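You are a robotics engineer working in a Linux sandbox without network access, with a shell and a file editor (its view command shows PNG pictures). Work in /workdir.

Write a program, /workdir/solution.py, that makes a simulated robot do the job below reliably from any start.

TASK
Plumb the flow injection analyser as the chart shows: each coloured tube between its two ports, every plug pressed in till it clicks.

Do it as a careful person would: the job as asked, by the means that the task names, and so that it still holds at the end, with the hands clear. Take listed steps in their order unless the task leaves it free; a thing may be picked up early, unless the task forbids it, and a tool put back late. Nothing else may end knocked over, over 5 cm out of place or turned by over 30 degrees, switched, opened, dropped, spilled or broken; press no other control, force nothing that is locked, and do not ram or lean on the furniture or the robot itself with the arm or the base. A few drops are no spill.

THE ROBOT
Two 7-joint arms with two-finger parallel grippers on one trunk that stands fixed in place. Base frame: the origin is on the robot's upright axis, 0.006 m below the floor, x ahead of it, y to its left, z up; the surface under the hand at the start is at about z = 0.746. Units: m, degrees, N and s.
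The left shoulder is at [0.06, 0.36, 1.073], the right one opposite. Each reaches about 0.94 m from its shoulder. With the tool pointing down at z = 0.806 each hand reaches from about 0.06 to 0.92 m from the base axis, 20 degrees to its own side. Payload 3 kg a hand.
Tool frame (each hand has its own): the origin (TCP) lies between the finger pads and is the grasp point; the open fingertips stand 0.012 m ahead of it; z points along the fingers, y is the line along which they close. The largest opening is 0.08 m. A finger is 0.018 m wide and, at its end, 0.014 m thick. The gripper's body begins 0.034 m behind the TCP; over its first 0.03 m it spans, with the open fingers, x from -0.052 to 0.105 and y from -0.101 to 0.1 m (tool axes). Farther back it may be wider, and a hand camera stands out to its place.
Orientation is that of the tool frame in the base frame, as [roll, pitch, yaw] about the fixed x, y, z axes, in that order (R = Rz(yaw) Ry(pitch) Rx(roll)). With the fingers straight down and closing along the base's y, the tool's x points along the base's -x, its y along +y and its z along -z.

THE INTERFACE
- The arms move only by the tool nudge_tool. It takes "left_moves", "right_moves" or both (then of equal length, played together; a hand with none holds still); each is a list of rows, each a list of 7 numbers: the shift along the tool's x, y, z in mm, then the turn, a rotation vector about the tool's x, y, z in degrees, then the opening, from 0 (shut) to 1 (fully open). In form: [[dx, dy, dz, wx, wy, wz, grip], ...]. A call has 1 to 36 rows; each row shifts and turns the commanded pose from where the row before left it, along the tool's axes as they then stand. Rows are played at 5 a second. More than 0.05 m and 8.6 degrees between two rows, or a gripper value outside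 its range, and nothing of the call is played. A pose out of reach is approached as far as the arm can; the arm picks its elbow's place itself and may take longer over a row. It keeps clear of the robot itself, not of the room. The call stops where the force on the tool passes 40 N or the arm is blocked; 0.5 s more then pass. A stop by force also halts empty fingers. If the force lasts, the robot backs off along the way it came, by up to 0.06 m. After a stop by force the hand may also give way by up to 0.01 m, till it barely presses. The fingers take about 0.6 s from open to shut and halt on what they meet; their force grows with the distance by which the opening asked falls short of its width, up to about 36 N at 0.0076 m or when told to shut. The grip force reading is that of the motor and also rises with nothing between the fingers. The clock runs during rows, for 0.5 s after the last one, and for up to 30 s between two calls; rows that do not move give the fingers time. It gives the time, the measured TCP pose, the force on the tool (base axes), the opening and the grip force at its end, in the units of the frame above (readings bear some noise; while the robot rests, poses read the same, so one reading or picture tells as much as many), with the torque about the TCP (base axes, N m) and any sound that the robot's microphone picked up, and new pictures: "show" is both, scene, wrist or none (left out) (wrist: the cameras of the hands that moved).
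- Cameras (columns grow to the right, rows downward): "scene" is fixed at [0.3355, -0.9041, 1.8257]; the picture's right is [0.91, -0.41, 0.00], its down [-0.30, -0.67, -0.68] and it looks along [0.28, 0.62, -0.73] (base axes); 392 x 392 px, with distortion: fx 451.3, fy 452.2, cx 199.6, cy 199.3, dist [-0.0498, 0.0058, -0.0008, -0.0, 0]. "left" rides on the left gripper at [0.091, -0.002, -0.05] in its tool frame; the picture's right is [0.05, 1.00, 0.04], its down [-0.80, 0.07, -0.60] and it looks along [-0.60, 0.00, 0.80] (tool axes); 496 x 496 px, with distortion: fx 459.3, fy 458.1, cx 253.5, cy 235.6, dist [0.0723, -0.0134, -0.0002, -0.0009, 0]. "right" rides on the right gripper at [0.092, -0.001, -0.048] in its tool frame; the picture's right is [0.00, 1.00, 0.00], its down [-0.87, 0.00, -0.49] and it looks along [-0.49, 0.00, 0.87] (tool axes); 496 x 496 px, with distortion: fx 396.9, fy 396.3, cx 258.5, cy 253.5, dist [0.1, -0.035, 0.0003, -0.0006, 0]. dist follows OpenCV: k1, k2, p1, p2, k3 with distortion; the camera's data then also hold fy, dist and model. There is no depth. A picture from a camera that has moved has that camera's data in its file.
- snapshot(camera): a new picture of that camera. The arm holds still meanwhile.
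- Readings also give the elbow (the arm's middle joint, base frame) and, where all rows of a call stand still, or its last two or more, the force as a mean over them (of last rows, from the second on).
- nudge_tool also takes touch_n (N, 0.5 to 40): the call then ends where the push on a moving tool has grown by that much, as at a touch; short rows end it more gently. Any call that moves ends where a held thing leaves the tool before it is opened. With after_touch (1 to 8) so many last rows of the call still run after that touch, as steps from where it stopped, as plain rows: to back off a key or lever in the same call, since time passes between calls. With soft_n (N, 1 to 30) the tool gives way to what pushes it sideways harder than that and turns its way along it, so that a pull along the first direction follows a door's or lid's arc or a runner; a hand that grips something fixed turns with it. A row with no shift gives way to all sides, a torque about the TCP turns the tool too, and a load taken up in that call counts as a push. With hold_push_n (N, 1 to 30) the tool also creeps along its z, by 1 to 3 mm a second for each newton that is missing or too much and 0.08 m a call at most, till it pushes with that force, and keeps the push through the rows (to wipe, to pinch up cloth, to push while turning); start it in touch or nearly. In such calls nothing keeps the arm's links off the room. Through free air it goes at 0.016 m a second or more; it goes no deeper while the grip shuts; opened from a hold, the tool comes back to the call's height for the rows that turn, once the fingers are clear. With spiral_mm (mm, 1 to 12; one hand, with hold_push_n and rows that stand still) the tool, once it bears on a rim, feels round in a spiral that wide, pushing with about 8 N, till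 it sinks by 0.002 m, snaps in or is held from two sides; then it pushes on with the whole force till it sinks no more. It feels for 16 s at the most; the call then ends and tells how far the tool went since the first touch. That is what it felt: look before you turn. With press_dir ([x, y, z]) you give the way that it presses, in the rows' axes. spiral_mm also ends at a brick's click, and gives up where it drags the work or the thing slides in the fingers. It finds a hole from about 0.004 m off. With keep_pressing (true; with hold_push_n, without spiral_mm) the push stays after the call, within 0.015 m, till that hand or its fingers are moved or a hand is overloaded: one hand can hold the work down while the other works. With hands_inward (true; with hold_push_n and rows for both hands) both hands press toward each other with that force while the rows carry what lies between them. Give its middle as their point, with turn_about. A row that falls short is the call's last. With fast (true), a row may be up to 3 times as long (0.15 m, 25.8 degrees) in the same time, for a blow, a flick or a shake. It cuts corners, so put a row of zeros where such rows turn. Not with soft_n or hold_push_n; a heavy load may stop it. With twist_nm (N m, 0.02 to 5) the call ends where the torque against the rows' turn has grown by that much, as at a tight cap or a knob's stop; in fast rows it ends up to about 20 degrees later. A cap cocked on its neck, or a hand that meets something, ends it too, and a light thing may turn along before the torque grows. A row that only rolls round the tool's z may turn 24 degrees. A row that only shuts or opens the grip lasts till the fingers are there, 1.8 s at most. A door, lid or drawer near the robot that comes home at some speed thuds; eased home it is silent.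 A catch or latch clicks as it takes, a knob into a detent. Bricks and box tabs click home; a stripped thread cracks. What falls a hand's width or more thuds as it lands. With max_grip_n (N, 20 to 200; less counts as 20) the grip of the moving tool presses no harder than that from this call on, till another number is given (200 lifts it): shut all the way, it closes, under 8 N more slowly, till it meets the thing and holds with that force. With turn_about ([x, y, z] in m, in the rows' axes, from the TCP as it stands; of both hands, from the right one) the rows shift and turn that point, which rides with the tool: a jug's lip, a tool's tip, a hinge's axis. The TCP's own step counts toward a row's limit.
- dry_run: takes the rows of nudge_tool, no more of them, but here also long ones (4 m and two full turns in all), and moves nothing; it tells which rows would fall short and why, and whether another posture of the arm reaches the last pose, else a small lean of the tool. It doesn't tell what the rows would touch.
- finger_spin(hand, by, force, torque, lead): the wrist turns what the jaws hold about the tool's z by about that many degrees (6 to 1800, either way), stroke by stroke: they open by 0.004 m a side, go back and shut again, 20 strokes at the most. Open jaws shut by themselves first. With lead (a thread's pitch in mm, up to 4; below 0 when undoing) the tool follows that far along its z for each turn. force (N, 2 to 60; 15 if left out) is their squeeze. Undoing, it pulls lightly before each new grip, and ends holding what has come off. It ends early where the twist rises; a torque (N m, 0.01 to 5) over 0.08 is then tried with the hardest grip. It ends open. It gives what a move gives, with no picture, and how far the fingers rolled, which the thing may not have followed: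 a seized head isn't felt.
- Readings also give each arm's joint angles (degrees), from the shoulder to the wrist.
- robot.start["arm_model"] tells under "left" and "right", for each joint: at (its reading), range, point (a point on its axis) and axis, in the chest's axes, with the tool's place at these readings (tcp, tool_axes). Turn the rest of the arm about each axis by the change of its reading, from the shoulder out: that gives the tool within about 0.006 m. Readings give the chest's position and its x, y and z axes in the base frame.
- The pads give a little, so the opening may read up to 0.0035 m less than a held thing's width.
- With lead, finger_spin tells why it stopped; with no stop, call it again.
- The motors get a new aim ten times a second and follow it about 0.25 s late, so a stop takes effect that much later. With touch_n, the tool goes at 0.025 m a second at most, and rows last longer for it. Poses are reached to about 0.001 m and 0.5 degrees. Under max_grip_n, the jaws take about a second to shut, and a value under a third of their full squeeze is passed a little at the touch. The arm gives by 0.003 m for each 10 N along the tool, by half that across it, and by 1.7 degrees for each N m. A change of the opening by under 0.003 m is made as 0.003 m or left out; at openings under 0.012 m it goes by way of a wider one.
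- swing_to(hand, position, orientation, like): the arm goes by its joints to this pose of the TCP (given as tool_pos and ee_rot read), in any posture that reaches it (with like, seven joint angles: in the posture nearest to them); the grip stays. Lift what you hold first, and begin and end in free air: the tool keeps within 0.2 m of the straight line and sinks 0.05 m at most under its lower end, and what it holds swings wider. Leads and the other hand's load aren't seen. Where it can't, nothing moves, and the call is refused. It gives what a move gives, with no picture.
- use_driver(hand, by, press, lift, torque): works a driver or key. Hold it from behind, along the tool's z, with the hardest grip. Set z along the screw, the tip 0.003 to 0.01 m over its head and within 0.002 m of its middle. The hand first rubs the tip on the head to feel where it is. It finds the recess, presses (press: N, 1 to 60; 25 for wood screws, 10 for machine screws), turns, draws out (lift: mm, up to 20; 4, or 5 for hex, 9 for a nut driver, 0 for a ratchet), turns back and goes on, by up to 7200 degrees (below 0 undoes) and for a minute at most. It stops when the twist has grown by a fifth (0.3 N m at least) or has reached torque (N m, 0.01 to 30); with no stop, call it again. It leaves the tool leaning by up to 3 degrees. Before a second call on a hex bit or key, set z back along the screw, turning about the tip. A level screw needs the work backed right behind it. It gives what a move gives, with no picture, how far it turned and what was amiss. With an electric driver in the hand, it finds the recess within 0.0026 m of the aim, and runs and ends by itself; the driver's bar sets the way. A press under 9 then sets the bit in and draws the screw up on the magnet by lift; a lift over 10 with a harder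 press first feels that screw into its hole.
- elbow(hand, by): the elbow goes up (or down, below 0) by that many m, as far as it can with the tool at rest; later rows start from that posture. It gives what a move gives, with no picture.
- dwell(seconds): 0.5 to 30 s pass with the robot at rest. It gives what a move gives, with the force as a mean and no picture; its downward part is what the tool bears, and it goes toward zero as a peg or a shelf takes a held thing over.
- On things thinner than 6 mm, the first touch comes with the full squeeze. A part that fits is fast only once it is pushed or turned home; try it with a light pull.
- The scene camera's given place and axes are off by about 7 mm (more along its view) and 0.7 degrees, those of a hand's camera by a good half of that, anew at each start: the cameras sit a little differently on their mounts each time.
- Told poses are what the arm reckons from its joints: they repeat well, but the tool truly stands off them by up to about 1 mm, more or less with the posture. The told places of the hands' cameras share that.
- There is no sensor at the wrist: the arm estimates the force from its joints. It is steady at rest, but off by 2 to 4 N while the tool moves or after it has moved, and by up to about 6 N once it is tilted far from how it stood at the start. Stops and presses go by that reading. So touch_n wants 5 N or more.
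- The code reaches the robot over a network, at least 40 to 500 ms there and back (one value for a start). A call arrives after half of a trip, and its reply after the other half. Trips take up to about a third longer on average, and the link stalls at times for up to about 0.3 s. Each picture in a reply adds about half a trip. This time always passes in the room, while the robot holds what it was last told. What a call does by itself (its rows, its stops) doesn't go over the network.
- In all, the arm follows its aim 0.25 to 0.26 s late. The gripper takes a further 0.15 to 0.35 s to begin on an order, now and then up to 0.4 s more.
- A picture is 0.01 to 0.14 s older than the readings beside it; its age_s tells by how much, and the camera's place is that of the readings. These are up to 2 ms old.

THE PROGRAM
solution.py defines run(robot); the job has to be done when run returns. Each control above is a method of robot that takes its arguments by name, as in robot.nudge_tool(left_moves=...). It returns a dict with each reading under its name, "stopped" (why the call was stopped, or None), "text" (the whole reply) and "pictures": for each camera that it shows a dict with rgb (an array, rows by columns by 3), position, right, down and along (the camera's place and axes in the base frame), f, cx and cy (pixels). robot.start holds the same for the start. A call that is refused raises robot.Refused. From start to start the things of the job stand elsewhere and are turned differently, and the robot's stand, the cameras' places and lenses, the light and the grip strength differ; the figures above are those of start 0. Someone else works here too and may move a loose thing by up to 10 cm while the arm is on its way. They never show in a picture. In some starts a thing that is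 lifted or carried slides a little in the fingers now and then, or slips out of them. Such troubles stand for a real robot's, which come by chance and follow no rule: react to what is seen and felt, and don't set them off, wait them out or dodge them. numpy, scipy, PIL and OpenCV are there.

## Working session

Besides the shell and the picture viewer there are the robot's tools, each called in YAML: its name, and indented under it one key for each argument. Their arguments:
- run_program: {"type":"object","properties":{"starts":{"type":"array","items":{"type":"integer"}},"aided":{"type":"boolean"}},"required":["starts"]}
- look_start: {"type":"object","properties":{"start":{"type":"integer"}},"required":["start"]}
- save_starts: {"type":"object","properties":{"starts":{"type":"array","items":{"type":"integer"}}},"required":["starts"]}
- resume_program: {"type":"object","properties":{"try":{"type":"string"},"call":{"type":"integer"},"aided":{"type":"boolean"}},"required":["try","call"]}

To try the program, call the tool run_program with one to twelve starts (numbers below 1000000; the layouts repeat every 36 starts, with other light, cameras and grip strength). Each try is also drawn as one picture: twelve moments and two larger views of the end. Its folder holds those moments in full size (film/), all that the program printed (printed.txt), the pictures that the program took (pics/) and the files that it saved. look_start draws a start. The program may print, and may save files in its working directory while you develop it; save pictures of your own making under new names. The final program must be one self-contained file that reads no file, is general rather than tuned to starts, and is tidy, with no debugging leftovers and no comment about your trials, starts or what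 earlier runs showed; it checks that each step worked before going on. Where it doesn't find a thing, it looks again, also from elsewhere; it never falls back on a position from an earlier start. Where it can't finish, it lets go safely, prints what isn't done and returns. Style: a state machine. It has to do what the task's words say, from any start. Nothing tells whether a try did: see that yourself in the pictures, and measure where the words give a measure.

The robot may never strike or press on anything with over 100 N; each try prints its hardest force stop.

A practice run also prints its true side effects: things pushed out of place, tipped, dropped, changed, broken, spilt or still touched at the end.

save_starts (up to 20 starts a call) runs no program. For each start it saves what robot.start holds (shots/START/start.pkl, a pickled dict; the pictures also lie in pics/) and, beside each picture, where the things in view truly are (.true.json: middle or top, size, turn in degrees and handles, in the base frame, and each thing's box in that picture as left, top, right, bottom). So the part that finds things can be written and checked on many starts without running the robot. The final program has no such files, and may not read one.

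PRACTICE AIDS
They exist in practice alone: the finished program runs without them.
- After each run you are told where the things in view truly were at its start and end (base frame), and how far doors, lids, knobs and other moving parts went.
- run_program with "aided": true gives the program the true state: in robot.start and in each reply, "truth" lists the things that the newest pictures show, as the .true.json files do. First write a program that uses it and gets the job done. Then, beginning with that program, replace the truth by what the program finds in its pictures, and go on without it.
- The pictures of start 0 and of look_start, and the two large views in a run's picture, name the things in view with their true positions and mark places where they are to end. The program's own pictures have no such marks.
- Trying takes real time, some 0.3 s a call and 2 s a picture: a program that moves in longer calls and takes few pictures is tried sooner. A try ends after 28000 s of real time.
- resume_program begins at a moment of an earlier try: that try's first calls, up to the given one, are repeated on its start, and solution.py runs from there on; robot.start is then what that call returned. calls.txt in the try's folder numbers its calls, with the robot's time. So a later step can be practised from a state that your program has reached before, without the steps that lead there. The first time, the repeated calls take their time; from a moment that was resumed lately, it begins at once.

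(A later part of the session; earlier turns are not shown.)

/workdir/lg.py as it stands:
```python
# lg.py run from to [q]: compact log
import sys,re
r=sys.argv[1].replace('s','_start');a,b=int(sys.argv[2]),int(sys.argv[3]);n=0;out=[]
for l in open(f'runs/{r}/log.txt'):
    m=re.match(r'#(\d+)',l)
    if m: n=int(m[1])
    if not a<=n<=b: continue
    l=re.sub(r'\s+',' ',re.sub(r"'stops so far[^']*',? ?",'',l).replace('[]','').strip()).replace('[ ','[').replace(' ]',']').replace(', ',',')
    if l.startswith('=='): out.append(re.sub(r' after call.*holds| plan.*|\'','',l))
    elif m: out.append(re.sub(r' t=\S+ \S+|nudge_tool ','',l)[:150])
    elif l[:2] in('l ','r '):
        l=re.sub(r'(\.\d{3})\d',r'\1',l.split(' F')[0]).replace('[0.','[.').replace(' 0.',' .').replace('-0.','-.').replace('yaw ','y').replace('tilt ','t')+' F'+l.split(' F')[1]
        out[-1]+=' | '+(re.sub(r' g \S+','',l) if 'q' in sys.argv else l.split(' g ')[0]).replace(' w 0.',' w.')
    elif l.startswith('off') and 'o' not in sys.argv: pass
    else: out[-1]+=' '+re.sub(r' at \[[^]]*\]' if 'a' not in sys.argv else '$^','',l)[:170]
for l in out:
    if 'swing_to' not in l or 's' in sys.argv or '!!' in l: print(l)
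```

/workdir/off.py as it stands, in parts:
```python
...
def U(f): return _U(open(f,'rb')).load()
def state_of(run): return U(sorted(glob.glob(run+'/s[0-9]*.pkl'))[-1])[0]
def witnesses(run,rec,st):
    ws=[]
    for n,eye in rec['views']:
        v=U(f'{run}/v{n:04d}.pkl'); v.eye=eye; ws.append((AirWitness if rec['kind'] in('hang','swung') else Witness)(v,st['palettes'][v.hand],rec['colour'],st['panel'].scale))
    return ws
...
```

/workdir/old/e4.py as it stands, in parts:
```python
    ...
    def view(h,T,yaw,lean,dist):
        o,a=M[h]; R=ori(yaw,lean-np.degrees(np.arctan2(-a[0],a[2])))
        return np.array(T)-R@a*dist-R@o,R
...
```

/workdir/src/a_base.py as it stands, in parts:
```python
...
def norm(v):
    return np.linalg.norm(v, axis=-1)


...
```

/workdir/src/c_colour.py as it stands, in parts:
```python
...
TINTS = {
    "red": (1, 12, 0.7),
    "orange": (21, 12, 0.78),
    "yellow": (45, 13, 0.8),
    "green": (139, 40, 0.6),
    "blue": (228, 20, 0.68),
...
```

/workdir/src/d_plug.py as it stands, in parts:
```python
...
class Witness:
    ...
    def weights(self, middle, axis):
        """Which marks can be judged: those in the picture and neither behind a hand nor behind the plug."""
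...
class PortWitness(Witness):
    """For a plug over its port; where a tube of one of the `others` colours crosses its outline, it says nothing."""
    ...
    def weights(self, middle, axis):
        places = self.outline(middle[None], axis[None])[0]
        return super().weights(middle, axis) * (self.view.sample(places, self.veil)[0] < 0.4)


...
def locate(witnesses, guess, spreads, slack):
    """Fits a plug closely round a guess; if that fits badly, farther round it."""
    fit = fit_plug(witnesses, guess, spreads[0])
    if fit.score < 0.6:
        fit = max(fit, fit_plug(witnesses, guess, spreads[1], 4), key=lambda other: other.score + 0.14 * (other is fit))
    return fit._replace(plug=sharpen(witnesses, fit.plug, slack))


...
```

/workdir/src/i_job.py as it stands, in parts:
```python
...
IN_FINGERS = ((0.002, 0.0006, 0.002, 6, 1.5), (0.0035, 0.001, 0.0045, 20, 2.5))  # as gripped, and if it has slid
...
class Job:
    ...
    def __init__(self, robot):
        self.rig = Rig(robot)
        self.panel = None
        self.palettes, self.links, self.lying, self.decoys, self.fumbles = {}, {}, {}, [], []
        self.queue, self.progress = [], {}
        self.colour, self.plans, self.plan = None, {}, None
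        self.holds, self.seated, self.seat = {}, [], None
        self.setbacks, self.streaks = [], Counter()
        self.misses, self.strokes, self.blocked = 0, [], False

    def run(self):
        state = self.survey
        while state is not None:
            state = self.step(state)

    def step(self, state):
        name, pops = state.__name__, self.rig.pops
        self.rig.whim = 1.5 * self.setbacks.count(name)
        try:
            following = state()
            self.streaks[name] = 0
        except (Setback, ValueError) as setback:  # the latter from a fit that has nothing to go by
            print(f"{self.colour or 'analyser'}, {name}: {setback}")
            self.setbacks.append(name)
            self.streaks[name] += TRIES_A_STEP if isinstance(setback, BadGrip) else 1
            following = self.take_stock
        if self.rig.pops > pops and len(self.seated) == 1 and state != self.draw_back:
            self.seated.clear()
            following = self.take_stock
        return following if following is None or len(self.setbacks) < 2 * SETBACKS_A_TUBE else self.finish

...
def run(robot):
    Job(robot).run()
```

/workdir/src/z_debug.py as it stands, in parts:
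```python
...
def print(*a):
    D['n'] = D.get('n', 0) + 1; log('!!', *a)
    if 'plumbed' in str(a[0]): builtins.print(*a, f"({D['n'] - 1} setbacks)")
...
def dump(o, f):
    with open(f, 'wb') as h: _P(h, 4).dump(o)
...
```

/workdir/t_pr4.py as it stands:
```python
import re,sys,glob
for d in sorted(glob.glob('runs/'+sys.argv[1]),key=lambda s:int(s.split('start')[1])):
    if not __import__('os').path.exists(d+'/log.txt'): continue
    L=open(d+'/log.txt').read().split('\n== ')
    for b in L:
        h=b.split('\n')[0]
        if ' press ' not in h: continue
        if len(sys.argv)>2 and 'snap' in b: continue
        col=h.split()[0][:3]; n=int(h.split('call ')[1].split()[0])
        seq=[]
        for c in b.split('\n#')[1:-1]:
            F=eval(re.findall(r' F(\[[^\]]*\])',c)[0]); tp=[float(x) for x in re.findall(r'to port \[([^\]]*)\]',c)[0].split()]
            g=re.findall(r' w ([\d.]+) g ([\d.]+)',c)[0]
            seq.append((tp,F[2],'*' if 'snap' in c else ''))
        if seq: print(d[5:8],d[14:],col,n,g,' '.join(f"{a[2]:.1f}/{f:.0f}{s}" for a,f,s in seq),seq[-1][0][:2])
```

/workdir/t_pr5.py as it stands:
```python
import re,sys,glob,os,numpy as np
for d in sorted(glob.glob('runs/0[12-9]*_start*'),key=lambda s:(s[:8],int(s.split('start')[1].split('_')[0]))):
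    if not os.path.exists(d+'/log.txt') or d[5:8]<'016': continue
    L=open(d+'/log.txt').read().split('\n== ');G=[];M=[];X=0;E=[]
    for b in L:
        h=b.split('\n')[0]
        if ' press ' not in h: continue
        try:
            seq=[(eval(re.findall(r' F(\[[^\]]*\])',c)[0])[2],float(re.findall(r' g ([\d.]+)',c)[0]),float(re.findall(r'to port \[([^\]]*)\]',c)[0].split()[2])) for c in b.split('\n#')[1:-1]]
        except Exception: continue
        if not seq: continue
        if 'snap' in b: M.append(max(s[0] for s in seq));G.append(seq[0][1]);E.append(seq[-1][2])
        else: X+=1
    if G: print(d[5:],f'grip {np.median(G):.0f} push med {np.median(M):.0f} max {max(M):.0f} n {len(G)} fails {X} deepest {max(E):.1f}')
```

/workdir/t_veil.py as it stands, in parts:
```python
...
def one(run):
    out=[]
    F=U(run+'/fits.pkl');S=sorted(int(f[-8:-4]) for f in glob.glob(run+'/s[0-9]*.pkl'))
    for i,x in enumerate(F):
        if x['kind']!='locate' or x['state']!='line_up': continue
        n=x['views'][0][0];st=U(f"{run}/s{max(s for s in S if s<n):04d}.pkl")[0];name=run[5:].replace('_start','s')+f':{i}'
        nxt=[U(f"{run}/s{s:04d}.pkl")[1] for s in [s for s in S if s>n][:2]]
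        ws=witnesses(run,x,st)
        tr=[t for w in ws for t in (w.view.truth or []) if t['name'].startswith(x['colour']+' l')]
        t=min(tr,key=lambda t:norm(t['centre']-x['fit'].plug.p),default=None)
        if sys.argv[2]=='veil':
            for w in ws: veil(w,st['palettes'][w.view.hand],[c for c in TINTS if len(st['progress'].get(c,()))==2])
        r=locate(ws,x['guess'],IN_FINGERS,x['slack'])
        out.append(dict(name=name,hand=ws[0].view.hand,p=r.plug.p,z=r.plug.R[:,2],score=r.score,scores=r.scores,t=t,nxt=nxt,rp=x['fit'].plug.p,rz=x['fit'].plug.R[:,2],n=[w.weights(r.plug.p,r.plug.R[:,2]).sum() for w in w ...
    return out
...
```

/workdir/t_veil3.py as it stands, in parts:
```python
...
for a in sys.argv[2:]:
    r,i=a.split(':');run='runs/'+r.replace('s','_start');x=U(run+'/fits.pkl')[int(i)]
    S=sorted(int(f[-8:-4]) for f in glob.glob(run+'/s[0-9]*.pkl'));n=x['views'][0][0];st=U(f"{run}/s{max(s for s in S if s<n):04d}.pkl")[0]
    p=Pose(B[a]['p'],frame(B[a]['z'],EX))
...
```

```bash
cd /workdir && grep -H '^!!' runs/034_start*/log.txt | cut -c1-200; python t_pr4.py '034_start*' x | cut -c1-220; python t_pr5.py | tail -6; grep -c ' brush ' runs/034_start*/log.txt; grep -ho 'room [-0-9.]*' runs/034_start*/log.txt | sort -k2 -n | head -5; grep -H "stopped" runs/034_start*/log.txt | grep -v "'touch_n': 6" | cut -c1-250
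cat > t_peek.py <<'E'
# compare fits: 2 views / 3 views, veil / none
exec(open('off.py').read())
from multiprocessing import Pool
def one(run):
    out=[]
    F=U(run+'/fits.pkl');S=sorted(int(f[-8:-4]) for f in glob.glob(run+'/s[0-9]*.pkl'))
    for i,x in enumerate(F):
        if x['kind']!='locate' or x['state']!='line_up': continue
        n=min(v[0] for v in x['views']);st=U(f"{run}/s{max(s for s in S if s<n):04d}.pkl")[0];name=run[5:].replace('_start','s')+f':{i}'
        nxt=[U(f"{run}/s{s:04d}.pkl")[1] for s in [s for s in S if s>n][:2]]
        ws=witnesses(run,x,st)
        tr=[t for w in ws for t in (w.view.truth or []) if t['name'].startswith(x['colour']+' l')]
        t=min(tr,key=lambda t:norm(t['centre']-x['fit'].plug.p),default=None)
        oth=[c for c in TINTS if len(st['progress'].get(c,()))==2]
        vs=[PortWitness(w.view,st['palettes'][w.view.hand],x['colour'],w.scale,oth) for w in ws]
        fits=[locate(w,x['guess'],IN_FINGERS,x['slack']) for w in (ws[:2],ws)]+[x['fit']]
        out.append(dict(name=name,hand=ws[0].view.hand,fits=[(f.plug.p,f.plug.R[:,2],f.scores) for f in fits],t=t,nxt=nxt,colour=x['colour'],base=norm(ws[1].view.eye.p-ws[2].view.eye.p),n=[w.weights(x['fit'].plug.p,x['fit'].plug.R[:,2]).sum() for w in vs]))
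    return out
R=sum(Pool(2).map(one,sorted(glob.glob('runs/'+sys.argv[1])),1),[])
pickle.dump(R,open('v/pk.pkl','wb'))
print('baseline',np.percentile([r['base'] for r in R],[0,10,50,90]))
R=[r for r in R if r['t'] and norm(r['fits'][2][0]-r['t']['centre'])<.02]
np.set_printoptions(precision=1)
for k in range(3):
    for r in R: r[k]=1000*(r['fits'][k][0]+.0015*r['fits'][k][1]-r['t']['centre']);r['t',k]=np.degrees(np.arccos(-r['fits'][k][1][2]))
    M={g:np.median([r[k] for r in R if (r['name'].split(':')[0],r['hand'])==g],0) for g in {(r['name'].split(':')[0],r['hand']) for r in R}}
    for r in R: r[k]=r[k]-M[r['name'].split(':')[0],r['hand']]
    print(k,len(R),np.percentile([norm(r[k]) for r in R],[50,90,95,100]).round(2).tolist(),'tilt',np.percentile([abs(r['t',k]-(r['t'].get('tilt') or 0)) for r in R],[50,90,95,100]).round(2).tolist())
for r in R:
    if max(norm(r[k]) for k in range(3))>1.4 or 'draw_back' in r['nxt']: print(r['name'],r['colour'],r['nxt'],r[0],r[1],r[2],[round(r['t',k]) for k in range(3)],r['t'].get('tilt'),r['fits'][2][2].round(2).tolist(),r['n'])
E
python t_peek.py '034_start*'
```

```text
runs/034_start22/log.txt:!! black, bring_first: stopped in row 7 (right hand): the held thing left the tool; the commanded pose is now the measured one
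runs/034_start22/log.txt:!! all tubes are plumbed
runs/034_start44/log.txt:!! blue, bring_first: stopped in row 6 (right hand): the held thing left the tool; the commanded pose is now the measured one
runs/034_start44/log.txt:!! all tubes are plumbed
runs/034_start47/log.txt:!! green, draw_back: the plug doesn't go in
runs/034_start47/log.txt:!! all tubes are plumbed
runs/034_start490/log.txt:!! all tubes are plumbed
runs/034_start60/log.txt:!! yellow, change_hands: stopped in row 6 (right hand): the held thing left the tool; the commanded pose is now the measured one
runs/034_start60/log.txt:!! orange, pick: stopped in row 6 (right hand): the held thing left the tool; the commanded pose is now the measured one
runs/034_start60/log.txt:!! all tubes are plumbed
runs/034_start67/log.txt:!! blue, hand_over: the plug has turned in the fingers
runs/034_start67/log.txt:!! blue, hand_over: the plug has turned in the fingers
runs/034_start67/log.txt:!! all tubes are plumbed
034 22 gre 509 ('0.0122', '42.6') -0.3/-2 -0.2/-0 -0.2/2 -0.2/6 -0.2/9 -0.3/13 [0.14, 0.56]
034 44 red 394 ('0.0119', '29.9') -0.2/2 -0.2/4 -0.2/8 -0.2/11 -0.2/15 [0.27, 0.06]
034 44 ora 639 ('0.0119', '29.9') -0.2/1 0.3/1 0.5/2 0.9/5 2.1/8 3.1/10 4.3/12 5.0/16 5.5/18 7.3/21 7.8/24 [1.14, -1.14]
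034 47 gre 477 ('0.0115', '30.7') -0.2/1 -0.2/4 -0.1/7 -0.0/13 [-0.53, 0.23]
034 47 gre 495 ('0.012', '31.6') -0.1/0 0.1/2 0.1/5 0.1/8 0.1/12 0.1/18 [-0.4, -0.33]
034 47 gre 515 ('0.012', '30.9') -0.0/1 4.7/7 4.7/9 4.7/13 4.9/16 [-5.3, 3.92]
034 47 gre 534 ('0.012', '30.7') 0.2/2 4.5/1 4.5/3 4.5/7 4.5/12 4.8/16 5.2/18 5.7/22 7.9/23 8.0/26 [-1.76, 3.08]
034_start22 grip 43 push med 18 max 20 n 14 fails 1 deepest 8.5
034_start44 grip 30 push med 19 max 22 n 14 fails 2 deepest 9.7
034_start47 grip 31 push med 18 max 21 n 14 fails 4 deepest 10.0
034_start60 grip 25 push med 20 max 24 n 14 fails 0 deepest 9.8
034_start67 grip 42 push med 19 max 22 n 14 fails 0 deepest 10.6
034_start490 grip 31 push med 18 max 21 n 14 fails 0 deepest 9.6
runs/034_start22/log.txt:0
runs/034_start44/log.txt:1
runs/034_start47/log.txt:1
runs/034_start490/log.txt:0
runs/034_start60/log.txt:0
runs/034_start67/log.txt:0
room 5.3
room 5.4
room 6.3
room 6.3
room 6.4
runs/034_start22/log.txt:#867 t=1585.8 [2218s] nudge_tool 8  ['stopped in row 7 (right hand): the held thing left the tool; the commanded pose is now the measured one']
runs/034_start22/log.txt:!! black, bring_first: stopped in row 7 (right hand): the held thing left the tool; the commanded pose is now the measured one
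runs/034_start44/log.txt:#101 t=206.7 [256s] nudge_tool 6  ['stopped in row 6 (right hand): the held thing left the tool; the commanded pose is now the measured one']
runs/034_start44/log.txt:!! blue, bring_first: stopped in row 6 (right hand): the held thing left the tool; the commanded pose is now the measured one
runs/034_start47/log.txt:#536 t=913.2 [1407s] nudge_tool 3 {'hold_push_n': 9, 'spiral_mm': 3, 'press_dir': [0.22154849761946732, 0.005105846749376319, 0.9751359871994926]} ['the right tool went since the first touch: [0.0018, -0.0021, -0.0041]', 'sto
runs/034_start47/log.txt:#579 t=971.0 [1556s] nudge_tool 10 {'touch_n': 8} ["stopped in row 6 (right hand): the force on the tool changed by as much as was asked; the commanded pose now lies on the row's line, as far along as the tool got"]
runs/034_start47/log.txt:#583 t=979.2 [1571s] nudge_tool 8 {'touch_n': 9} ["stopped in row 3 (right hand): the force on the tool changed by as much as was asked; the commanded pose now lies on the row's line, as far along as the tool got"]
runs/034_start47/log.txt:#933 t=1579.3 [2449s] nudge_tool 10 {'touch_n': 8} ["stopped in row 4 (right hand): the force on the tool changed by as much as was asked; the commanded pose now lies on the row's line, as far along as the tool got"]
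runs/034_start47/log.txt:#937 t=1587.3 [2465s] nudge_tool 10 {'touch_n': 9} ["stopped in row 4 (right hand): the force on the tool changed by as much as was asked; the commanded pose now lies on the row's line, as far along as the tool got"]
runs/034_start60/log.txt:#211 t=365.4 [448s] nudge_tool 6  ['stopped in row 6 (right hand): the held thing left the tool; the commanded pose is now the measured one']
runs/034_start60/log.txt:!! yellow, change_hands: stopped in row 6 (right hand): the held thing left the tool; the commanded pose is now the measured one
runs/034_start60/log.txt:#563 t=937.8 [1218s] nudge_tool 9  ['stopped in row 6 (right hand): the held thing left the tool; the commanded pose is now the measured one']
runs/034_start60/log.txt:!! orange, pick: stopped in row 6 (right hand): the held thing left the tool; the commanded pose is now the measured one
runs/034_start60/log.txt:#800 t=1329.0 [1809s] nudge_tool 10 {'touch_n': 8} ["stopped in row 4 (right hand): the force on the tool changed by as much as was asked; the commanded pose now lies on the row's line, as far along as the tool got"]
runs/034_start60/log.txt:#804 t=1338.2 [1829s] nudge_tool 10 {'touch_n': 9} ["stopped in row 6 (right hand): the force on the tool changed by as much as was asked; the commanded pose now lies on the row's line, as far along as the tool got"]
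runs/034_start60/log.txt:#808 t=1345.9 [1841s] nudge_tool 8 {'touch_n': 10} ["stopped in row 4 (right hand): the force on the tool changed by as much as was asked; the commanded pose now lies on the row's line, as far along as the tool got"]
baseline [0.024  0.0382 0.043  0.0525]
0 82 [0.57, 1.38, 1.41, 4.28] tilt [0.57, 1.73, 2.64, 42.27]
1 82 [0.58, 1.1, 1.39, 2.07] tilt [0.63, 1.86, 2.34, 3.31]
2 82 [0.61, 1.04, 1.46, 2.08] tilt [0.59, 1.79, 2.15, 4.17]
034s22:25 yellow ['press', 'release'] [ 0.1  2.1 -0. ] [0.  2.1 0.1] [0.  2.1 0.1] [2, 2, 2] 2 [0.86, 0.7, 0.73] [np.float64(38.0), np.float64(30.0), np.float64(30.0)]
034s22:48 green ['press', 'draw_back'] [0.5 0.1 0.3] [ 0.4 -0.1  0.4] [ 0.5 -0.1  0.5] [3, 3, 3] 3 [0.8, 0.38, 0.3] [np.float64(34.0), np.float64(13.0), np.float64(7.0)]
034s22:49 green ['press', 'release'] [-0.2 -1.4  0.2] [-0.1 -1.5  0.4] [-0.1 -1.5  0.4] [1, 1, 1] 1 [0.8, 0.75, 0.82] [np.float64(27.0), np.float64(13.0), np.float64(12.0)]
034s22:62 orange ['press', 'release'] [ 2.1 -1.5  2.8] [-0.9  0.3 -0.4] [-1.1  0.4 -0.5] [6, 6, 6] 3 [0.71, 0.45, 0.73] [np.float64(35.0), np.float64(18.0), np.float64(16.0)]
034s44:38 red ['press', 'draw_back'] [-0.7  0.9  0.4] [-0.5  0.8  0. ] [-0.5  0.8  0.1] [2, 2, 2] 3 [0.74, 0.64, 0.51] [np.float64(29.0), np.float64(28.0), np.float64(21.0)]
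034s44:39 red ['press', 'release'] [-0.1  0.8  1.2] [0. 1. 1.] [0.  0.9 1.1] [4, 5, 5] 7 [0.75, 0.62, 0.51] [np.float64(29.0), np.float64(29.0), np.float64(20.0)]
034s44:61 orange ['press', 'draw_back'] [-0.2  0.4  0. ] [-0.   0.  -0.1] [-0.2  0.1 -0. ] [3, 3, 3] 2 [0.77, 0.43, 0.74] [np.float64(41.0), np.float64(29.0), np.float64(21.0)]
034s44:74 purple ['press', 'release'] [ 0.6 -2.1 -0.9] [-0.  -0.5  0. ] [-0.  -0.7  0. ] [8, 1, 1] 1 [0.8, 0.37, 0.57] [np.float64(26.0), np.float64(14.0), np.float64(17.0)]
034s47:46 green ['press', 'draw_back'] [ 0.4 -0.4 -0.1] [-0.  -0.5  0.1] [-0.3 -0.7  0.4] [2, 1, 1] 1 [0.58, 0.51, 0.49] [np.float64(23.0), np.float64(19.0), np.float64(22.0)]
034s47:47 green ['press', 'draw_back'] [ 0.  -0.7  0.4] [ 0.1 -0.7  0.4] [ 0.2 -0.7  0.3] [1, 1, 1] 2 [0.7, 0.57, 0.65] [np.float64(28.0), np.float64(22.0), np.float64(24.0)]
034s47:48 green ['press', 'draw_back'] [ 0.1 -0.2 -0. ] [ 0.  -0.2  0. ] [ 0.1 -0.3 -0.1] [0, 0, 0] 1 [0.74, 0.64, 0.57] [np.float64(26.0), np.float64(22.0), np.float64(24.0)]
034s47:49 green ['press', 'draw_back'] [-0.8  0.   0.7] [-1.  -0.   0.8] [-0.5  0.   0.4] [12, 12, 12] 12 [0.7, 0.68, 0.73] [np.float64(26.0), np.float64(16.0), np.float64(22.0)]
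034s47:63 orange ['press', 'release'] [ 1.3 -0.2 -0.5] [ 1.8 -0.  -1. ] [ 1.6 -0.1 -0.8] [2, 2, 2] 1 [0.85, 0.4, 0.56] [np.float64(32.0), np.float64(13.0), np.float64(17.0)]
034s47:90 black ['press', 'release'] [ 0.9  0.8 -0.8] [ 0.9  0.7 -0.7] [ 1.   0.7 -0.8] [2, 3, 2] 2 [0.92, 0.86, 0.99] [np.float64(23.0), np.float64(17.0), np.float64(16.0)]
034s490:61 orange ['press', 'release'] [ 2.9 -1.7  2.7] [-0.2 -0.7  0. ] [-0.4 -0.7  0. ] [46, 6, 6] 4 [0.76, 0.46, 0.63] [np.float64(37.0), np.float64(15.0), np.float64(13.0)]
034s490:73 purple ['press', 'release'] [ 0.5 -0.6  1.2] [ 0.8 -0.8  1.1] [ 0.6 -1.   1.2] [2, 1, 1] 1 [0.65, 0.61, 0.62] [np.float64(39.0), np.float64(33.0), np.float64(25.0)]
```

```bash
cd /workdir && cat mf.py | head -20; python lg.py 034s47 462 580 | grep -v "^     l \|swing" | cut -c1-230 | head -150
```

```text
# mf.py size cols run:fit ...
from off import *
sz,cols=int(sys.argv[1]),int(sys.argv[2]);ims=[];zoom=float(os.environ.get('Z',1))
for a in sys.argv[3:]:
    if ':' in a: r,a=a.split(':'); run='runs/'+r.replace('s','_start');F=U(run+'/fits.pkl');st=state_of(run)
    x=F[int(a)]
    for w,sc in zip(witnesses(run,x,st),x['fit'].scores):
        p=x['fit'].plug;ims.append(label(draw(w,p,sz,zoom*max(12,0.026*w.view.focal[0]/norm(p.p-w.view.eye.p)),[x['guess']]*('G' in os.environ)),f"{r}:{a} {x['state']} v{w.view.n}{w.view.hand[0]} {sc:.2f}"))
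save(tile(ims,cols))
#462 5 {'touch_n': 12} | l [.620 .057 .977] y-110 t42.6 F[0.0,0.7,-1.0] w.0295 | r [.579 -.077 .871] y12 t1.7 F[0.5,-2.2,-0.6] w.0115
#463 2 {'touch_n': 12} | l [.636 .055 .977] y-110 t42.8 F[0.2,-1.1,1.3] w.0295 | r [.594 -.081 .871] y12 t1.6 F[-0.7,-1.3,0.3] w.0115
#464 7 {'touch_n': 12} | l [.635 .053 .939] y-110 t42.7 F[0.4,0.9,0.5] w.0295 | r [.594 -.08 .823] y13 t1.6 F[-0.4,-1.1,0.7] w.0115
#465 6 {'touch_n': 12} | l [.591 .065 .939] y-110 t42.8 F[0.7,0.1,-0.7] w.0295 | r [.551 -.070 .823] y12 t1.8 F[2.0,-1.3,0.9] w.0115
#466 4 {'touch_n': 12} | l [.62 .057 .939] y-110 t42.7 F[-1.3,0.1,0.5] w.0295 | r [.578 -.076 .826] y13 t1.7 F[-0.7,-0.6,0.4] w.0115
== green line_up {right: (rear,[0.3,-0.3,-10.3],-88)}
#467 4 to port [1.32 -0.27 -4.55] room 21.1 | l [.643 .048 .955] y-119 t42.5 F[-1.3,1.0,0.2] w.0295
#468 look left
#469 4 to port [1.12 -0.17 -4.55] room 21.1 | l [.62 .058 .938] y-110 t42.8 F[0.7,-1.1,0.6] w.0295
#470 look right
#471 look left TRACK moved [0.3 4.3 0.] 0.16 anchor False [0. 0. 0.] anchor True [-0.96 1.52 0.] anchor True [-1.44 2.29 0.] fit46 locate v[470,471,468] 0.48 [0.58 0.51 0.49] d=[0.8 -0.3 -0.3] lean=[0.6 -0.3] tilt 0.7 TRUE err [-0
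#472 2 to port [-0.28 0.26 -5.92] room 22.1 | r [.580 -.072 .828] y12 t2.4 F[-0.7,-1.6,0.3] w.0115
#473 1 to port [0.52 -0.34 -5.12] room 21.3 | r [.579 -.072 .827] y12 t2.4 F[-0.3,-1.4,0.2] w.0115
#474 1 to port [-0.48 0.36 -3.82] room 20.0 | r [.580 -.072 .825] y12 t2.4 F[-0.5,-1.7,0.8] w.0115
#475 1 to port [0.62 -0.44 -2.92] room 19.1 | r [.579 -.072 .825] y12 t2.4 F[-0.2,-1.3,0.8] w.0115
#476 1 to port [-0.48 0.26 -2.02] room 18.2 | r [.580 -.072 .824] y12 t2.4 F[-0.3,-1.2,0.8] w.0115
#477 1 to port [-0.28 0.26 -1.22] room 17.4 | r [.580 -.072 .823] y12 t2.4 F[0.0,-1.1,0.8] w.0115
== green press {right: (rear,[-0.4,0.0,-10.0],-88)} mouth [0.5801 -0.0726 0.8221]
#478 1 to port [-0.58 0.26 -0.22] room 16.4 | r [.580 -.072 .822] y12 t2.4 F[0.2,-1.2,1.0] w.0115
#479 1 to port [-0.58 0.26 -0.22] room 16.4 | r [.580 -.072 .822] y12 t2.4 F[-0.7,-1.5,3.5] w.0115
#480 2 to port [-0.53 0.23 -0.11] room 16.3 | r [.580 -.072 .822] y12 t2.7 F[1.1,-1.2,6.7] w.0115
#481 2 to port [-0.53 0.23 -0.01] room 16.2 | r [.580 -.072 .822] y12 t2.7 F[-0.6,-2.5,12.6] w.0115
#482 2 to port [0.22 0.16 -0.02] room 16.2 | r [.579 -.072 .822] y12 t2.4 F[0.3,-1.2,1.8] w.0115
== green draw_back {right: (rear,[-0.4,0.0,-10.0],-88)}
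#483 8 | r [.579 -.073 .846] y12 t2.4 F[-0.3,-2.4,-1.8] w.0115
#484 2 | r [.579 -.072 .834] y12 t2.5 F[-1.6,-2.4,-0.3] w.0115
== green line_up {right: (rear,[-0.4,0.0,-10.0],-88)}
#485 4 to port [0.22 -0.34 -11.92] room 28.1 | l [.641 .048 .953] y-120 t43.0 F[-0.8,0.8,-0.3] w.0295
#486 look left
#487 4 to port [0.12 -0.34 -11.82] room 28.0 | l [.620 .058 .938] y-109 t42.9 F[-0.2,0.0,1.5] w.0295
#488 look right
#489 look left TRACK moved [0.1 0. 0.] -0.0 anchor False [0. 0. 0.] anchor True [-1.01 1.58 0.] anchor True [-1.75 2.37 0.] fit47 locate v[488,489,486] 0.59 [0.7 0.57 0.65] d=[-0.5 0.1 0.1] lean=[-1. 0.7] tilt 1.2 TRUE err [0.1 0.
#490 2 to port [0.13 -0.13 -6.04] room 22.5 | r [.579 -.072 .828] y13 t1.5 F[-1.7,-2.0,0.3] w.0115
#491 1 to port [-0.12 -0.54 -5.24] room 21.6 | r [.579 -.072 .827] y13 t1.6 F[-1.6,-2.1,0.7] w.0115
#492 1 to port [-0.12 -0.34 -4.24] room 20.6 | r [.579 -.072 .826] y13 t1.6 F[-1.8,-1.9,0.2] w.0115
#493 1 to port [0.38 0.56 -3.24] room 19.6 | r [.579 -.073 .825] y13 t1.6 F[-1.2,-1.8,0.2] w.0115
#494 1 to port [-0.12 -0.34 -2.34] room 18.7 | r [.579 -.072 .824] y13 t1.6 F[-1.7,-1.8,0.4] w.0115
#495 1 to port [-0.12 -0.04 -1.24] room 17.6 | r [.579 -.072 .823] y13 t1.6 F[-1.4,-1.5,0.2] w.0115
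== green press {right: (rear,[0.0,0.1,-10.1],-89)} mouth [0.5797 -0.0726 0.8222]
#496 1 to port [-0.12 -0.34 -0.14] room 16.5 | r [.579 -.072 .822] y13 t1.6 F[-1.6,-1.5,0.5] w.0115
#497 1 to port [-0.22 -0.44 0.06] room 16.3 | r [.579 -.072 .822] y13 t1.6 F[-1.8,-1.5,1.9] w.0115
#498 1 to port [-0.32 -0.44 0.06] room 16.3 | r [.58 -.072 .822] y13 t1.6 F[-2.4,-1.9,4.7] w.0115
#499 2 to port [-0.36 -0.4 0.06] room 16.3 | r [.58 -.072 .822] y13 t1.6 F[-2.6,-1.0,8.4] w.012
#500 2 to port [-0.44 -0.37 0.06] room 16.3 | r [.58 -.072 .822] y13 t1.8 F[-2.9,-0.2,11.8] w.012
#501 2 to port [-0.4 -0.33 0.06] room 16.3 | r [.579 -.072 .822] y13 t1.9 F[-3.2,-2.4,17.8] w.012
#502 3 to port [-0.03 1.13 -0.04] room 16.5 | r [.579 -.073 .822] y13 t1.4 F[-1.5,-3.3,0.7] w.012
== green draw_back {right: (rear,[0.0,0.1,-10.1],-89)}
#503 8 | r [.580 -.072 .846] y13 t1.6 F[-1.2,-1.3,0.1] w.012
#504 2 | r [.579 -.072 .834] y12 t1.5 F[-0.6,-1.1,0.8] w.012
== green line_up {right: (rear,[0.0,0.1,-10.1],-89)}
#505 4 to port [-0.07 -0.13 -12.64] room 29.1 | l [.642 .049 .953] y-119 t42.7 F[0.1,1.2,0.3] w.0295
#506 look left
#507 4 to port [-0.17 -0.13 -12.54] room 29.0 | l [.620 .058 .938] y-110 t42.8 F[0.8,1.1,1.1] w.0295
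#508 look right
#509 look left TRACK moved [-0. 0.3 0.] -0.03 anchor False [0. 0. 0.] anchor True [-1.02 1.61 0.] anchor True [-1.81 2.38 0.] fit48 locate v[508,509,506] 0.61 [0.74 0.64 0.57] d=[-0.1 -0.1 0.2] lean=[-0.2 -0.4] tilt 0.3 TRUE err [
#510 3 to port [-0.07 0.53 -5.24] room 21.9 | r [.579 -.072 .827] y12 t1.0 F[-0.6,-1.2,0.6] w.012
#511 1 to port [0.03 0.63 -4.64] room 21.3 | r [.579 -.072 .827] y12 t1.0 F[-0.2,-1.6,0.8] w.012
#512 1 to port [0.73 -0.27 -3.34] room 20.0 | r [.579 -.071 .825] y12 t1.0 F[-0.2,-2.0,0.9] w.012
#513 1 to port [-0.17 0.53 -2.44] room 19.1 | r [.579 -.072 .824] y12 t1.0 F[-0.2,-2.0,0.9] w.012
#514 1 to port [-0.77 -0.37 -1.64] room 18.3 | r [.580 -.071 .824] y12 t1.0 F[0.0,-2.5,0.9] w.012
#515 1 to port [0.23 -0.17 -1.04] room 17.7 | r [.579 -.072 .823] y12 t1.0 F[0.2,-2.2,0.5] w.012
== green press {right: (rear,[0.1,0.1,-10.3],-89)} mouth [0.5796 -0.0723 0.8224]
#516 5 {'touch_n': 6} ["stopped in row 5 (right hand): the force on the tool changed by as much as was asked; the commanded pose now lies on the row's to port [0.03 0.03 -0.04] room 16.7 | r [.579 -.072 .822] y12 t1.0 F[-0.2,-1.7,
#517 3 {'hold_push_n': 9,'spiral_mm': 2,'press_dir': [0.015707317311820675,0.006980399037203843,0.9998522661934348]} ['the right tool went since the f to port [-4.58 3.99 4.66] room 12.1 | r [.584 -.076 .817] y13 t.5 F[-4.5,-3.3,7
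#518 1 to port [-4.77 4.06 4.66] room 12.1 | r [.584 -.076 .817] y13 t1.0 F[-5.3,-3.6,9.2] w.012
#519 2 to port [-4.91 4. 4.66] room 12.1 | r [.584 -.076 .817] y13 t1.0 F[-5.3,-2.4,12.7] w.012
#520 2 to port [-5.3 3.92 4.86] room 11.8 | r [.585 -.076 .817] y13 t1.1 F[-3.1,-1.8,15.9] w.012
#521 2 to port [-5.35 3.94 4.86] room 11.8 | r [.585 -.076 .817] y12 t1.0 F[-3.3,-1.0,6.4] w.012
== green draw_back {right: (rear,[0.1,0.1,-10.3],-89)}
#522 8 | r [.585 -.077 .839] y12 t1.1 F[-1.2,-2.5,-0.8] w.012
#523 2 | r [.579 -.072 .834] y12 t1.0 F[-0.3,-1.9,0.1] w.012
== green line_up {right: (rear,[0.1,0.1,-10.3],-89)}
#524 4 to port [0.45 -0.13 -12.04] room 28.7 | l [.642 .049 .953] y-120 t42.5 F[-0.3,1.1,2.0] w.0295
#525 look left
#526 4 to port [0.25 -0.13 -11.94] room 28.6 | l [.621 .058 .937] y-110 t43.0 F[0.4,-0.5,0.8] w.0295
#527 look right
#528 look left TRACK moved [-0.1 -1. 0.] 0.0 anchor False [0. 0. 0.] anchor True [-0.85 1.34 0.] anchor True [-1.76 1.5 0.] fit49 locate v[527,528,525] 0.59 [0.7 0.68 0.73] d=[1.8 0.4 -0.8] lean=[11.5 -0.2] tilt 11.7 TRUE err [-0.
#529 3 to port [-0.33 0.02 -6.22] room 20.7 | r [.579 -.073 .827] y12 t12.9 F[-0.6,-2.1,0.2] w.012
#530 1 to port [-0.07 -0.42 -5.02] room 19.5 | r [.579 -.073 .826] y12 t12.8 F[-0.5,-2.0,0.8] w.012
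#531 1 to port [-0.07 -0.32 -4.12] room 18.6 | r [.579 -.073 .825] y12 t12.8 F[-0.7,-1.7,1.0] w.012
#532 1 to port [-0.07 -0.72 -3.32] room 17.8 | r [.579 -.072 .825] y12 t12.8 F[-0.7,-1.6,1.4] w.012
#533 1 to port [0.33 0.38 -2.12] room 16.6 | r [.579 -.074 .823] y12 t12.8 F[-0.3,-1.3,1.3] w.012
#534 1 to port [0.33 0.38 -1.22] room 15.7 | r [.579 -.074 .822] y12 t12.8 F[-0.8,-1.6,1.4] w.012
== green press {right: (rear,[0.3,-0.4,-9.6],-77)} mouth [0.5795 -0.0738 0.8217]
#535 5 {'touch_n': 6} ["stopped in row 5 (right hand): the force on the tool changed by as much as was asked; the commanded pose now lies on the row's to port [0.33 0.38 0.18] room 14.3 | r [.579 -.074 .821] y12 t12.8 F[0.1,-1.5,1
#536 3 {'hold_push_n': 9,'spiral_mm': 3,'press_dir': [0.22154849761946732,0.005105846749376319,0.9751359871994926]} ['the right tool went since the fi to port [-1.99 2.57 4.47] room 9.9 | r [.581 -.076 .817] y12 t13.4 F[-0.8,-2.2,
#537 1 to port [-2.04 2.56 4.47] room 9.9 | r [.581 -.076 .817] y12 t13.5 F[-1.3,-2.3,3.0] w.012
#538 2 to port [-2.04 2.56 4.47] room 9.9 | r [.581 -.076 .817] y12 t13.5 F[-2.4,-3.3,7.3] w.012
#539 2 to port [-2.13 2.59 4.47] room 9.9 | r [.581 -.076 .817] y12 t13.7 F[-2.7,-2.9,12.5] w.012
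#540 2 to port [-2.09 2.63 4.77] room 9.6 | r [.581 -.076 .816] y12 t13.8 F[-2.4,-4.4,16.2] w.012
#541 2 to port [-2.17 2.66 5.17] room 9.2 | r [.581 -.076 .816] y12 t14.0 F[-2.2,-3.6,18.5] w.012
#542 2 to port [-2.26 2.79 5.66] room 8.6 | r [.581 -.076 .816] y12 t14.2 F[-1.8,-2.5,22.5] w.012
#543 2 to port [-1.71 3.09 7.86] room 6.4 | r [.580 -.076 .813] y12 t14.3 F[-0.8,-3.7,22.7] w.012
#544 2 to port [-1.76 3.08 7.96] room 6.3 | r [.580 -.076 .813] y12 t14.4 F[-1.4,-4.3,26.4] w.012
#545 5 to port [-1.49 3.25 7.97] room 6.4 | r [.580 -.076 .813] y12 t13.6 F[-5.4,-4.2,1.9] w.012
== green draw_back {right: (rear,[0.3,-0.4,-9.6],-77)}
#546 8 | r [.581 -.076 .839] y12 t13.5 F[-0.7,-1.1,-1.0] w.012 !! green,draw_back: the plug doesn't go in
== green take_stock {right: (rear,[0.3,-0.4,-9.6],-77)}
#547 dwell 0 {'seconds': 1.0}
#548 1 | l [.621 .058 .937] y-110 t43.0 F[-0.8,-0.2,0.0] w.0295
#549 8 | l [.640 .109 .996] y-110 t42.9 F[-0.5,0.4,1.2] w.0295
== green bring_second {right: (rear,[0.3,-0.4,-9.6],-77)}
#550 6 | l [.620 .142 .998] y-110 t42.5 F[-0.3,-0.4,1.0] w.0295 | r [.652 -.081 .933] y4 t13.0 F[-1.0,-2.0,-0.6] w.012
#552 5 | l [.620 .142 .998] y-110 t42.5 F[-0.4,0.2,0.7] w.0295 | r [.579 -.074 .919] y-3 t12.6 F[-1.0,-1.5,0.9] w.012
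#553 look right TRACK moved [-0.8 -3.2 0.] -0.12
#554 6 | l [.619 .058 .976] y-110 t42.6 F[0.3,1.3,0.3] w.0295 | r [.578 -.076 .872] y-3 t12.7 F[-0.1,-1.3,1.1] w.012
#555 5 | l [.619 .059 .938] y-110 t42.6 F[0.0,0.3,1.1] w.0295 | r [.578 -.076 .833] y-3 t12.7 F[-1.1,-2.1,0.5] w.012
== green line_up {right: (rear,[0.3,-0.4,-9.6],-77)}
#556 4 to port [0.1 -0.15 -12.32] room 26.8 | l [.642 .050 .953] y-120 t42.7 F[-1.0,0.1,0.2] w.0295
#557 look left
#558 4 to port [0. -0.25 -12.02] room 26.5 | l [.620 .058 .938] y-110 t42.9 F[1.0,1.4,-0.3] w.0295
#559 look right
#560 look left TRACK moved [1.5 1.8 0.] 0.0 TRACK moved [-1.8 -2.1 0.] 0.0 anchor True [0.04 -0.04 0.] anchor True [-1.77 -2.12 0.] anchor True [-2.79 -1.95 0.] fit50 locate v[559,560,557] 0.64 [0.71 0.43 0.74] d=[1. -0.3 -1.3] le
#561 3 to port [-0.43 0.63 -6.19] room 18.8 | r [.578 -.077 .826] y-3 t19.4 F[-0.9,-2.1,1.4] w.012
#562 1 to port [0.31 -0.07 -5.29] room 17.9 | r [.578 -.076 .825] y-3 t19.3 F[-1.3,-1.8,1.4] w.012
#563 1 to port [0.41 -0.07 -4.09] room 16.7 | r [.578 -.076 .824] y-3 t19.3 F[-0.9,-1.7,1.5] w.012
#564 1 to port [0.41 0.03 -3.49] room 16.1 | r [.578 -.076 .823] y-3 t19.3 F[-1.0,-2.0,1.5] w.012
#565 1 to port [-0.49 0.33 -2.39] room 15.0 | r [.578 -.077 .822] y-3 t19.3 F[-1.1,-1.3,1.3] w.012
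#566 1 to port [-0.49 -0.17 -0.89] room 13.5 | r [.578 -.076 .821] y-3 t19.3 F[-1.1,-1.1,0.5] w.012
== green press {right: (rear,[0.2,-0.1,-8.4],-71)} mouth [0.5784 -0.0768 0.8204]
#567 1 to port [-0.59 -0.27 0.11] room 12.5 | r [.579 -.076 .820] y-3 t19.3 F[-0.7,-1.1,1.1] w.012
#568 1 to port [-0.59 -0.37 0.41] room 12.2 | r [.579 -.076 .82] y-3 t19.3 F[-1.6,-1.6,2.8] w.012
#569 1 to port [-0.49 -0.37 0.61] room 12.0 | r [.578 -.076 .819] y-3 t19.3 F[-1.0,-1.4,3.4] w.012
#570 2 to port [0.37 0.13 1.61] room 11.0 | r [.578 -.077 .818] y-3 t19.4 F[-2.3,-2.9,7.1] w.012
#571 2 to port [0.37 0.44 2.41] room 10.2 | r [.578 -.077 .818] y-3 t19.4 F[-2.7,-3.8,11.5] w.012
#572 2 to port [0.37 0.34 3.21] room 9.3 | r [.577 -.077 .817] y-3 t19.6 F[-1.6,-5.1,13.7] w.012
#573 2 to port [0.42 0.25 3.91] room 8.6 | r [.577 -.077 .816] y-3 t19.7 F[-0.9,-4.2,16.8] w.012
#574 2 ['heard: snap'] to port [0.12 0.45 7.21] room 5.3 | r [.578 -.077 .813] y-3 t19.7 F[-1.0,-4.5,16.8] w.012
#575 3 to port [0.06 0.52 7.21] room 5.4 | r [.578 -.077 .813] y-3 t19.2 F[-2.4,-3.8,2.9] w.012
== green release {right: (rear,[0.2,-0.1,-8.4],-71)}
#576 1 | r [.578 -.076 .814] y-3 t19.2 F[-1.4,-1.9,1.4] w.021
#577 3 | r [.578 -.076 .838] y-3 t19.2 F[-1.9,-2.3,0.6] w.021
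#578 1 | r [.578 -.076 .838] y-3 t19.2 F[-1.9,-2.2,0.7] w.04
== green rise {}
#579 10 {'touch_n': 8} ["stopped in row 6 (right hand): the force on the tool changed by as much as was asked; the commanded pose now lies on the row' | r [.579 -.075 .896] y-3 t19.3 F[0.8,0.1,-2.1] w.0398
#580 8 | r [.579 -.076 .873] y-3 t19.3 F[-2.0,-2.0,1.6] w.04
```

```bash
cd /workdir && sed -n 1,95p src/b_panel.py; grep -h "TRACK" runs/034_start*/log.txt runs/030_start*/log.txt runs/028_start*/log.txt | head -70; grep -c "anchor False" runs/034_start*/log.txt
```

```text
# ---------------------------------------------------------------- the analyser

# Ports as (column, row): PUMP is column 0, and row 0 is at the back.
PORTS = [(c, r) for c in range(5) for r in range(3) if (c, r) != (3, 2)]
PORT_PITCH = np.array([0.05, 0.07])
RING_RADIUS, BORE_RADIUS = 0.009, 0.0025
TABLE_GUESS = 0.74
PANEL_HALF, PANEL_HEIGHT = np.array([0.085, 0.18]), 0.046


class Panel:
    """The analyser's top. Its frame sits on the middle port, x to the back, y to PUMP."""

    def __init__(self, values):
        self.values = np.array(values, float)
        self.yaw = float(values[3])
        self.pose = Pose(self.values[:3], turn(UP, self.yaw))
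        self.pitch = self.values[4:6]
        self.scale = float(self.pitch[1] / PORT_PITCH[1])
        self.z = float(values[2])
        self.table = self.z - PANEL_HEIGHT * self.scale

    def port(self, port):
        return self.pose.out([(1 - port[1]) * self.pitch[0], (2 - port[0]) * self.pitch[1], 0.0])

    def covers(self, points):
        return np.all(np.abs(self.pose.into(points)[..., :2]) < PANEL_HALF * self.scale, axis=-1)


def ring_match(view, grid, step, scale):
    """How much each point of a level grid looks like the middle of a port."""
    half = int(round(0.0112 / step))
    radius = np.hypot(*np.mgrid[-half:half + 1, -half:half + 1]) * step / scale
    ring = 0.2 * np.tanh((radius - RING_RADIUS) / 0.0007) + 0.22 * np.tanh((radius - BORE_RADIUS) / 0.0007)
    grey = np.pad(view.sample(grid).mean(-1), half, mode="edge")
    return cv2.matchTemplate(grey, ring.astype(np.float32), cv2.TM_CCOEFF_NORMED)


def find_rings(view, grid, scale):
    """The places on this level grid, of 1 mm steps, at which a ring shows."""
    return [grid[i, j] for i, j in peaks(ring_match(view, grid, 0.001, scale) * view.shows(grid, 8), 0.68, 15)]


def fit_pattern(marks, pitch, slack):
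    """Lays the pattern of ports over these marks in a level plane; None if it doesn't fit."""
    if len(marks) < len(PORTS) - 1:
        return None
    tree = cKDTree(marks)
    cells = np.array([[1 - r, 2 - c, 0] for c, r in PORTS]) * [*pitch, 0]
    best, best_score = None, len(PORTS) - 2.0
    for a, b in itertools.permutations(marks, 2):
        yaw = wrap(bearing(b - a) - 90.0)
        scale = norm(b - a) / (3 * pitch[1])
        if not 0.8 < scale < 1.12 or abs(yaw) > 80:
            continue
        turned = cells @ turn(UP, yaw).T * scale
        origins = a - turned
        scores = np.clip(1 - (tree.query(origins[:, None] + turned)[0] / slack) ** 2, 0, 1).sum(1)
        if scores.max() > best_score:
            best, best_score = Panel([*origins[scores.argmax()], yaw, *pitch * scale]), scores.max()
    return best


def find_panel(views, z):
    """The analyser's top, from the rings that show at about this height; or None."""
    grid = level_grid((0.35, 0.95), (-0.45, 0.5), z, 0.001)
    return fit_pattern([ring for view in views for ring in find_rings(view, grid, 0.95)], PORT_PITCH, 0.012)


def sight_port(view, place, scale, reach=0.004, floor=0.85):
    """The middle of the ring that shows near this place, or None."""
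    step = 0.0004
    if not view.shows(place + 0.011 * np.array([EX, -EX, EY, -EY])).all():
        return None
    span = (-reach - 0.012, reach + 0.012)
    grid = place + level_grid(span, span, 0.0, step)
    score = ring_match(view, grid, step, scale)
    i, j = np.unravel_index(np.argmax(score * (norm(grid - place) < reach)), score.shape)
    if score[i, j] < floor or score[i, j] < score[i - 1:i + 2, j - 1:j + 2].max(initial=2.0 * (i * j == 0)):
        return None
    shift = [(a - c) / (2 * min(a - 2 * b + c, -1e-9)) for a, b, c in (score[i - 1:i + 2, j], score[i, j - 1:j + 2])]
    return grid[i, j] + step * np.array([*shift, 0.0])


def shows_empty(view, place, scale):
    """Whether a port's dark bore shows. From straight above a seated plug looks much alike, so that doesn't count."""
    middle = sight_port(view, place, scale, 0.008, 0.88)
    if middle is None or angle_between(view.eye.p - place, UP) < 12:
        return False
    circle = np.array([heading(angle) for angle in range(0, 360, 20)])
    bore, ring = view.sample(middle + np.multiply.outer([0.0008, 0.005], circle)).mean(-1)
    return bore.mean() < 0.7 * np.percentile(ring, 20)


def track(view, panel, ports):
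     TRACK moved [ 0.8 -0.4  0. ] 0.01
     TRACK moved [-0.1  2.1  0. ] -0.0
     TRACK moved [-0.9 -2.3  0. ] 0.08
     TRACK moved [1.1 2.5 0. ] -0.13
     TRACK moved [-0.3 -2.   0. ] 0.09
     TRACK moved [ 1.6 -3.3  0. ] 0.51
     TRACK moved [-1.4  3.6  0. ] 0.0
     TRACK moved [-0.9 -1.7  0. ] -0.62
     TRACK moved [ 1.7 -0.9  0. ] 0.0
     TRACK moved [-1.3  2.3  0. ] 0.0
     TRACK moved [ 1.4 -1.5  0. ] 0.0
     TRACK moved [-1.4  1.5  0. ] 0.0
     TRACK moved [ 0.4 -1.6  0. ] 0.0
     TRACK moved [-0.7  1.3  0. ] 0.1
     TRACK moved [ 0.7 -1.5  0. ] 0.27
     TRACK moved [-0.6  1.7  0. ] -0.27
     TRACK moved [-0.5 -1.4  0. ] -0.08
     TRACK moved [0.6 1.7 0. ] 0.1
     TRACK moved [ 0.7 -1.8  0. ] -0.17
     TRACK moved [-0.7  1.7  0. ] 0.18
     TRACK moved [-0.   1.5  0. ] -0.03
     TRACK moved [ 0.  -1.6  0. ] -0.05
     TRACK moved [-0.4 -1.8  0. ] 0.08
     TRACK moved [0.6 1.4 0. ] -0.11
     TRACK moved [-1.1 -2.3  0. ] -0.06
     TRACK moved [0.3 1.9 0. ] 0.03
     TRACK moved [ 0.1 -1.4  0. ] 0.06
     TRACK moved [0.3 2.2 0. ] -0.03
     TRACK moved [-0.6 -1.3  0. ] 0.01
     TRACK moved [-0.1  3.7  0. ] 0.03
     TRACK moved [ 0.9 -2.3  0. ] -0.05
     TRACK moved [0.8 2.6 0. ] 0.0
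     TRACK moved [-1.  -2.2  0. ] 0.0
     TRACK moved [0.3 4.3 0. ] 0.16
     TRACK moved [0.1 0.  0. ] -0.0
     TRACK moved [-0.   0.3  0. ] -0.03
     TRACK moved [-0.1 -1.   0. ] 0.0
     TRACK moved [-0.8 -3.2  0. ] -0.12
     TRACK moved [1.5 1.8 0. ] 0.0
     TRACK moved [-1.8 -2.1  0. ] 0.0
     TRACK moved [-0.4  2.1  0. ] 0.0
     TRACK moved [ 1.5 -2.6  0. ] -0.03
     TRACK moved [-0.7  4.3  0. ] 0.0
     TRACK moved [ 0.4 -4.   0. ] 0.0
     TRACK moved [0.9 3.3 0. ] 0.0
     TRACK moved [-1.1 -3.1  0. ] 0.0
     TRACK moved [-0.8  1.3  0. ] 0.08
     TRACK moved [ 0.9 -1.8  0. ] -0.11
     TRACK moved [-0.2  1.8  0. ] -0.06
     TRACK moved [ 0.3 -1.7  0. ] 0.03
     TRACK moved [0.  2.3 0. ] 0.4
     TRACK moved [-0.4 -2.7  0. ] -0.4
     TRACK moved [0.1 1.5 0. ] 0.09
     TRACK moved [-0.1 -1.4  0. ] -0.02
     TRACK moved [0.3 2.2 0. ] -0.31
     TRACK moved [-0.5 -2.1  0. ] 0.0
     TRACK moved [ 1.4 -4.8  0. ] 0.0
     TRACK moved [-1.1  5.7  0. ] 0.28
     TRACK moved [ 1.1 -1.5  0. ] -0.12
     TRACK moved [-1.6  1.1  0. ] 0.09
     TRACK moved [ 1.3 -3.8  0. ] 0.0
     TRACK moved [-0.7  4.   0. ] 0.0
     TRACK moved [ 1.4 -2.3  0. ] -0.15
     TRACK moved [-1.5  2.4  0. ] -0.0
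     TRACK moved [ 1.1 -3.4  0. ] 0.0
     TRACK moved [-1.5  3.5  0. ] 0.37
     TRACK moved [ 0.5 -2.4  0. ] -0.13
     TRACK moved [-1.5  2.5  0. ] 0.0
     TRACK moved [ 1.5 -0.5  0. ] 0.0
     TRACK moved [ 1.3 -1.7  0. ] 0.0
runs/034_start22/log.txt:6
runs/034_start44/log.txt:4
runs/034_start47/log.txt:10
runs/034_start490/log.txt:2
runs/034_start60/log.txt:3
runs/034_start67/log.txt:10
```

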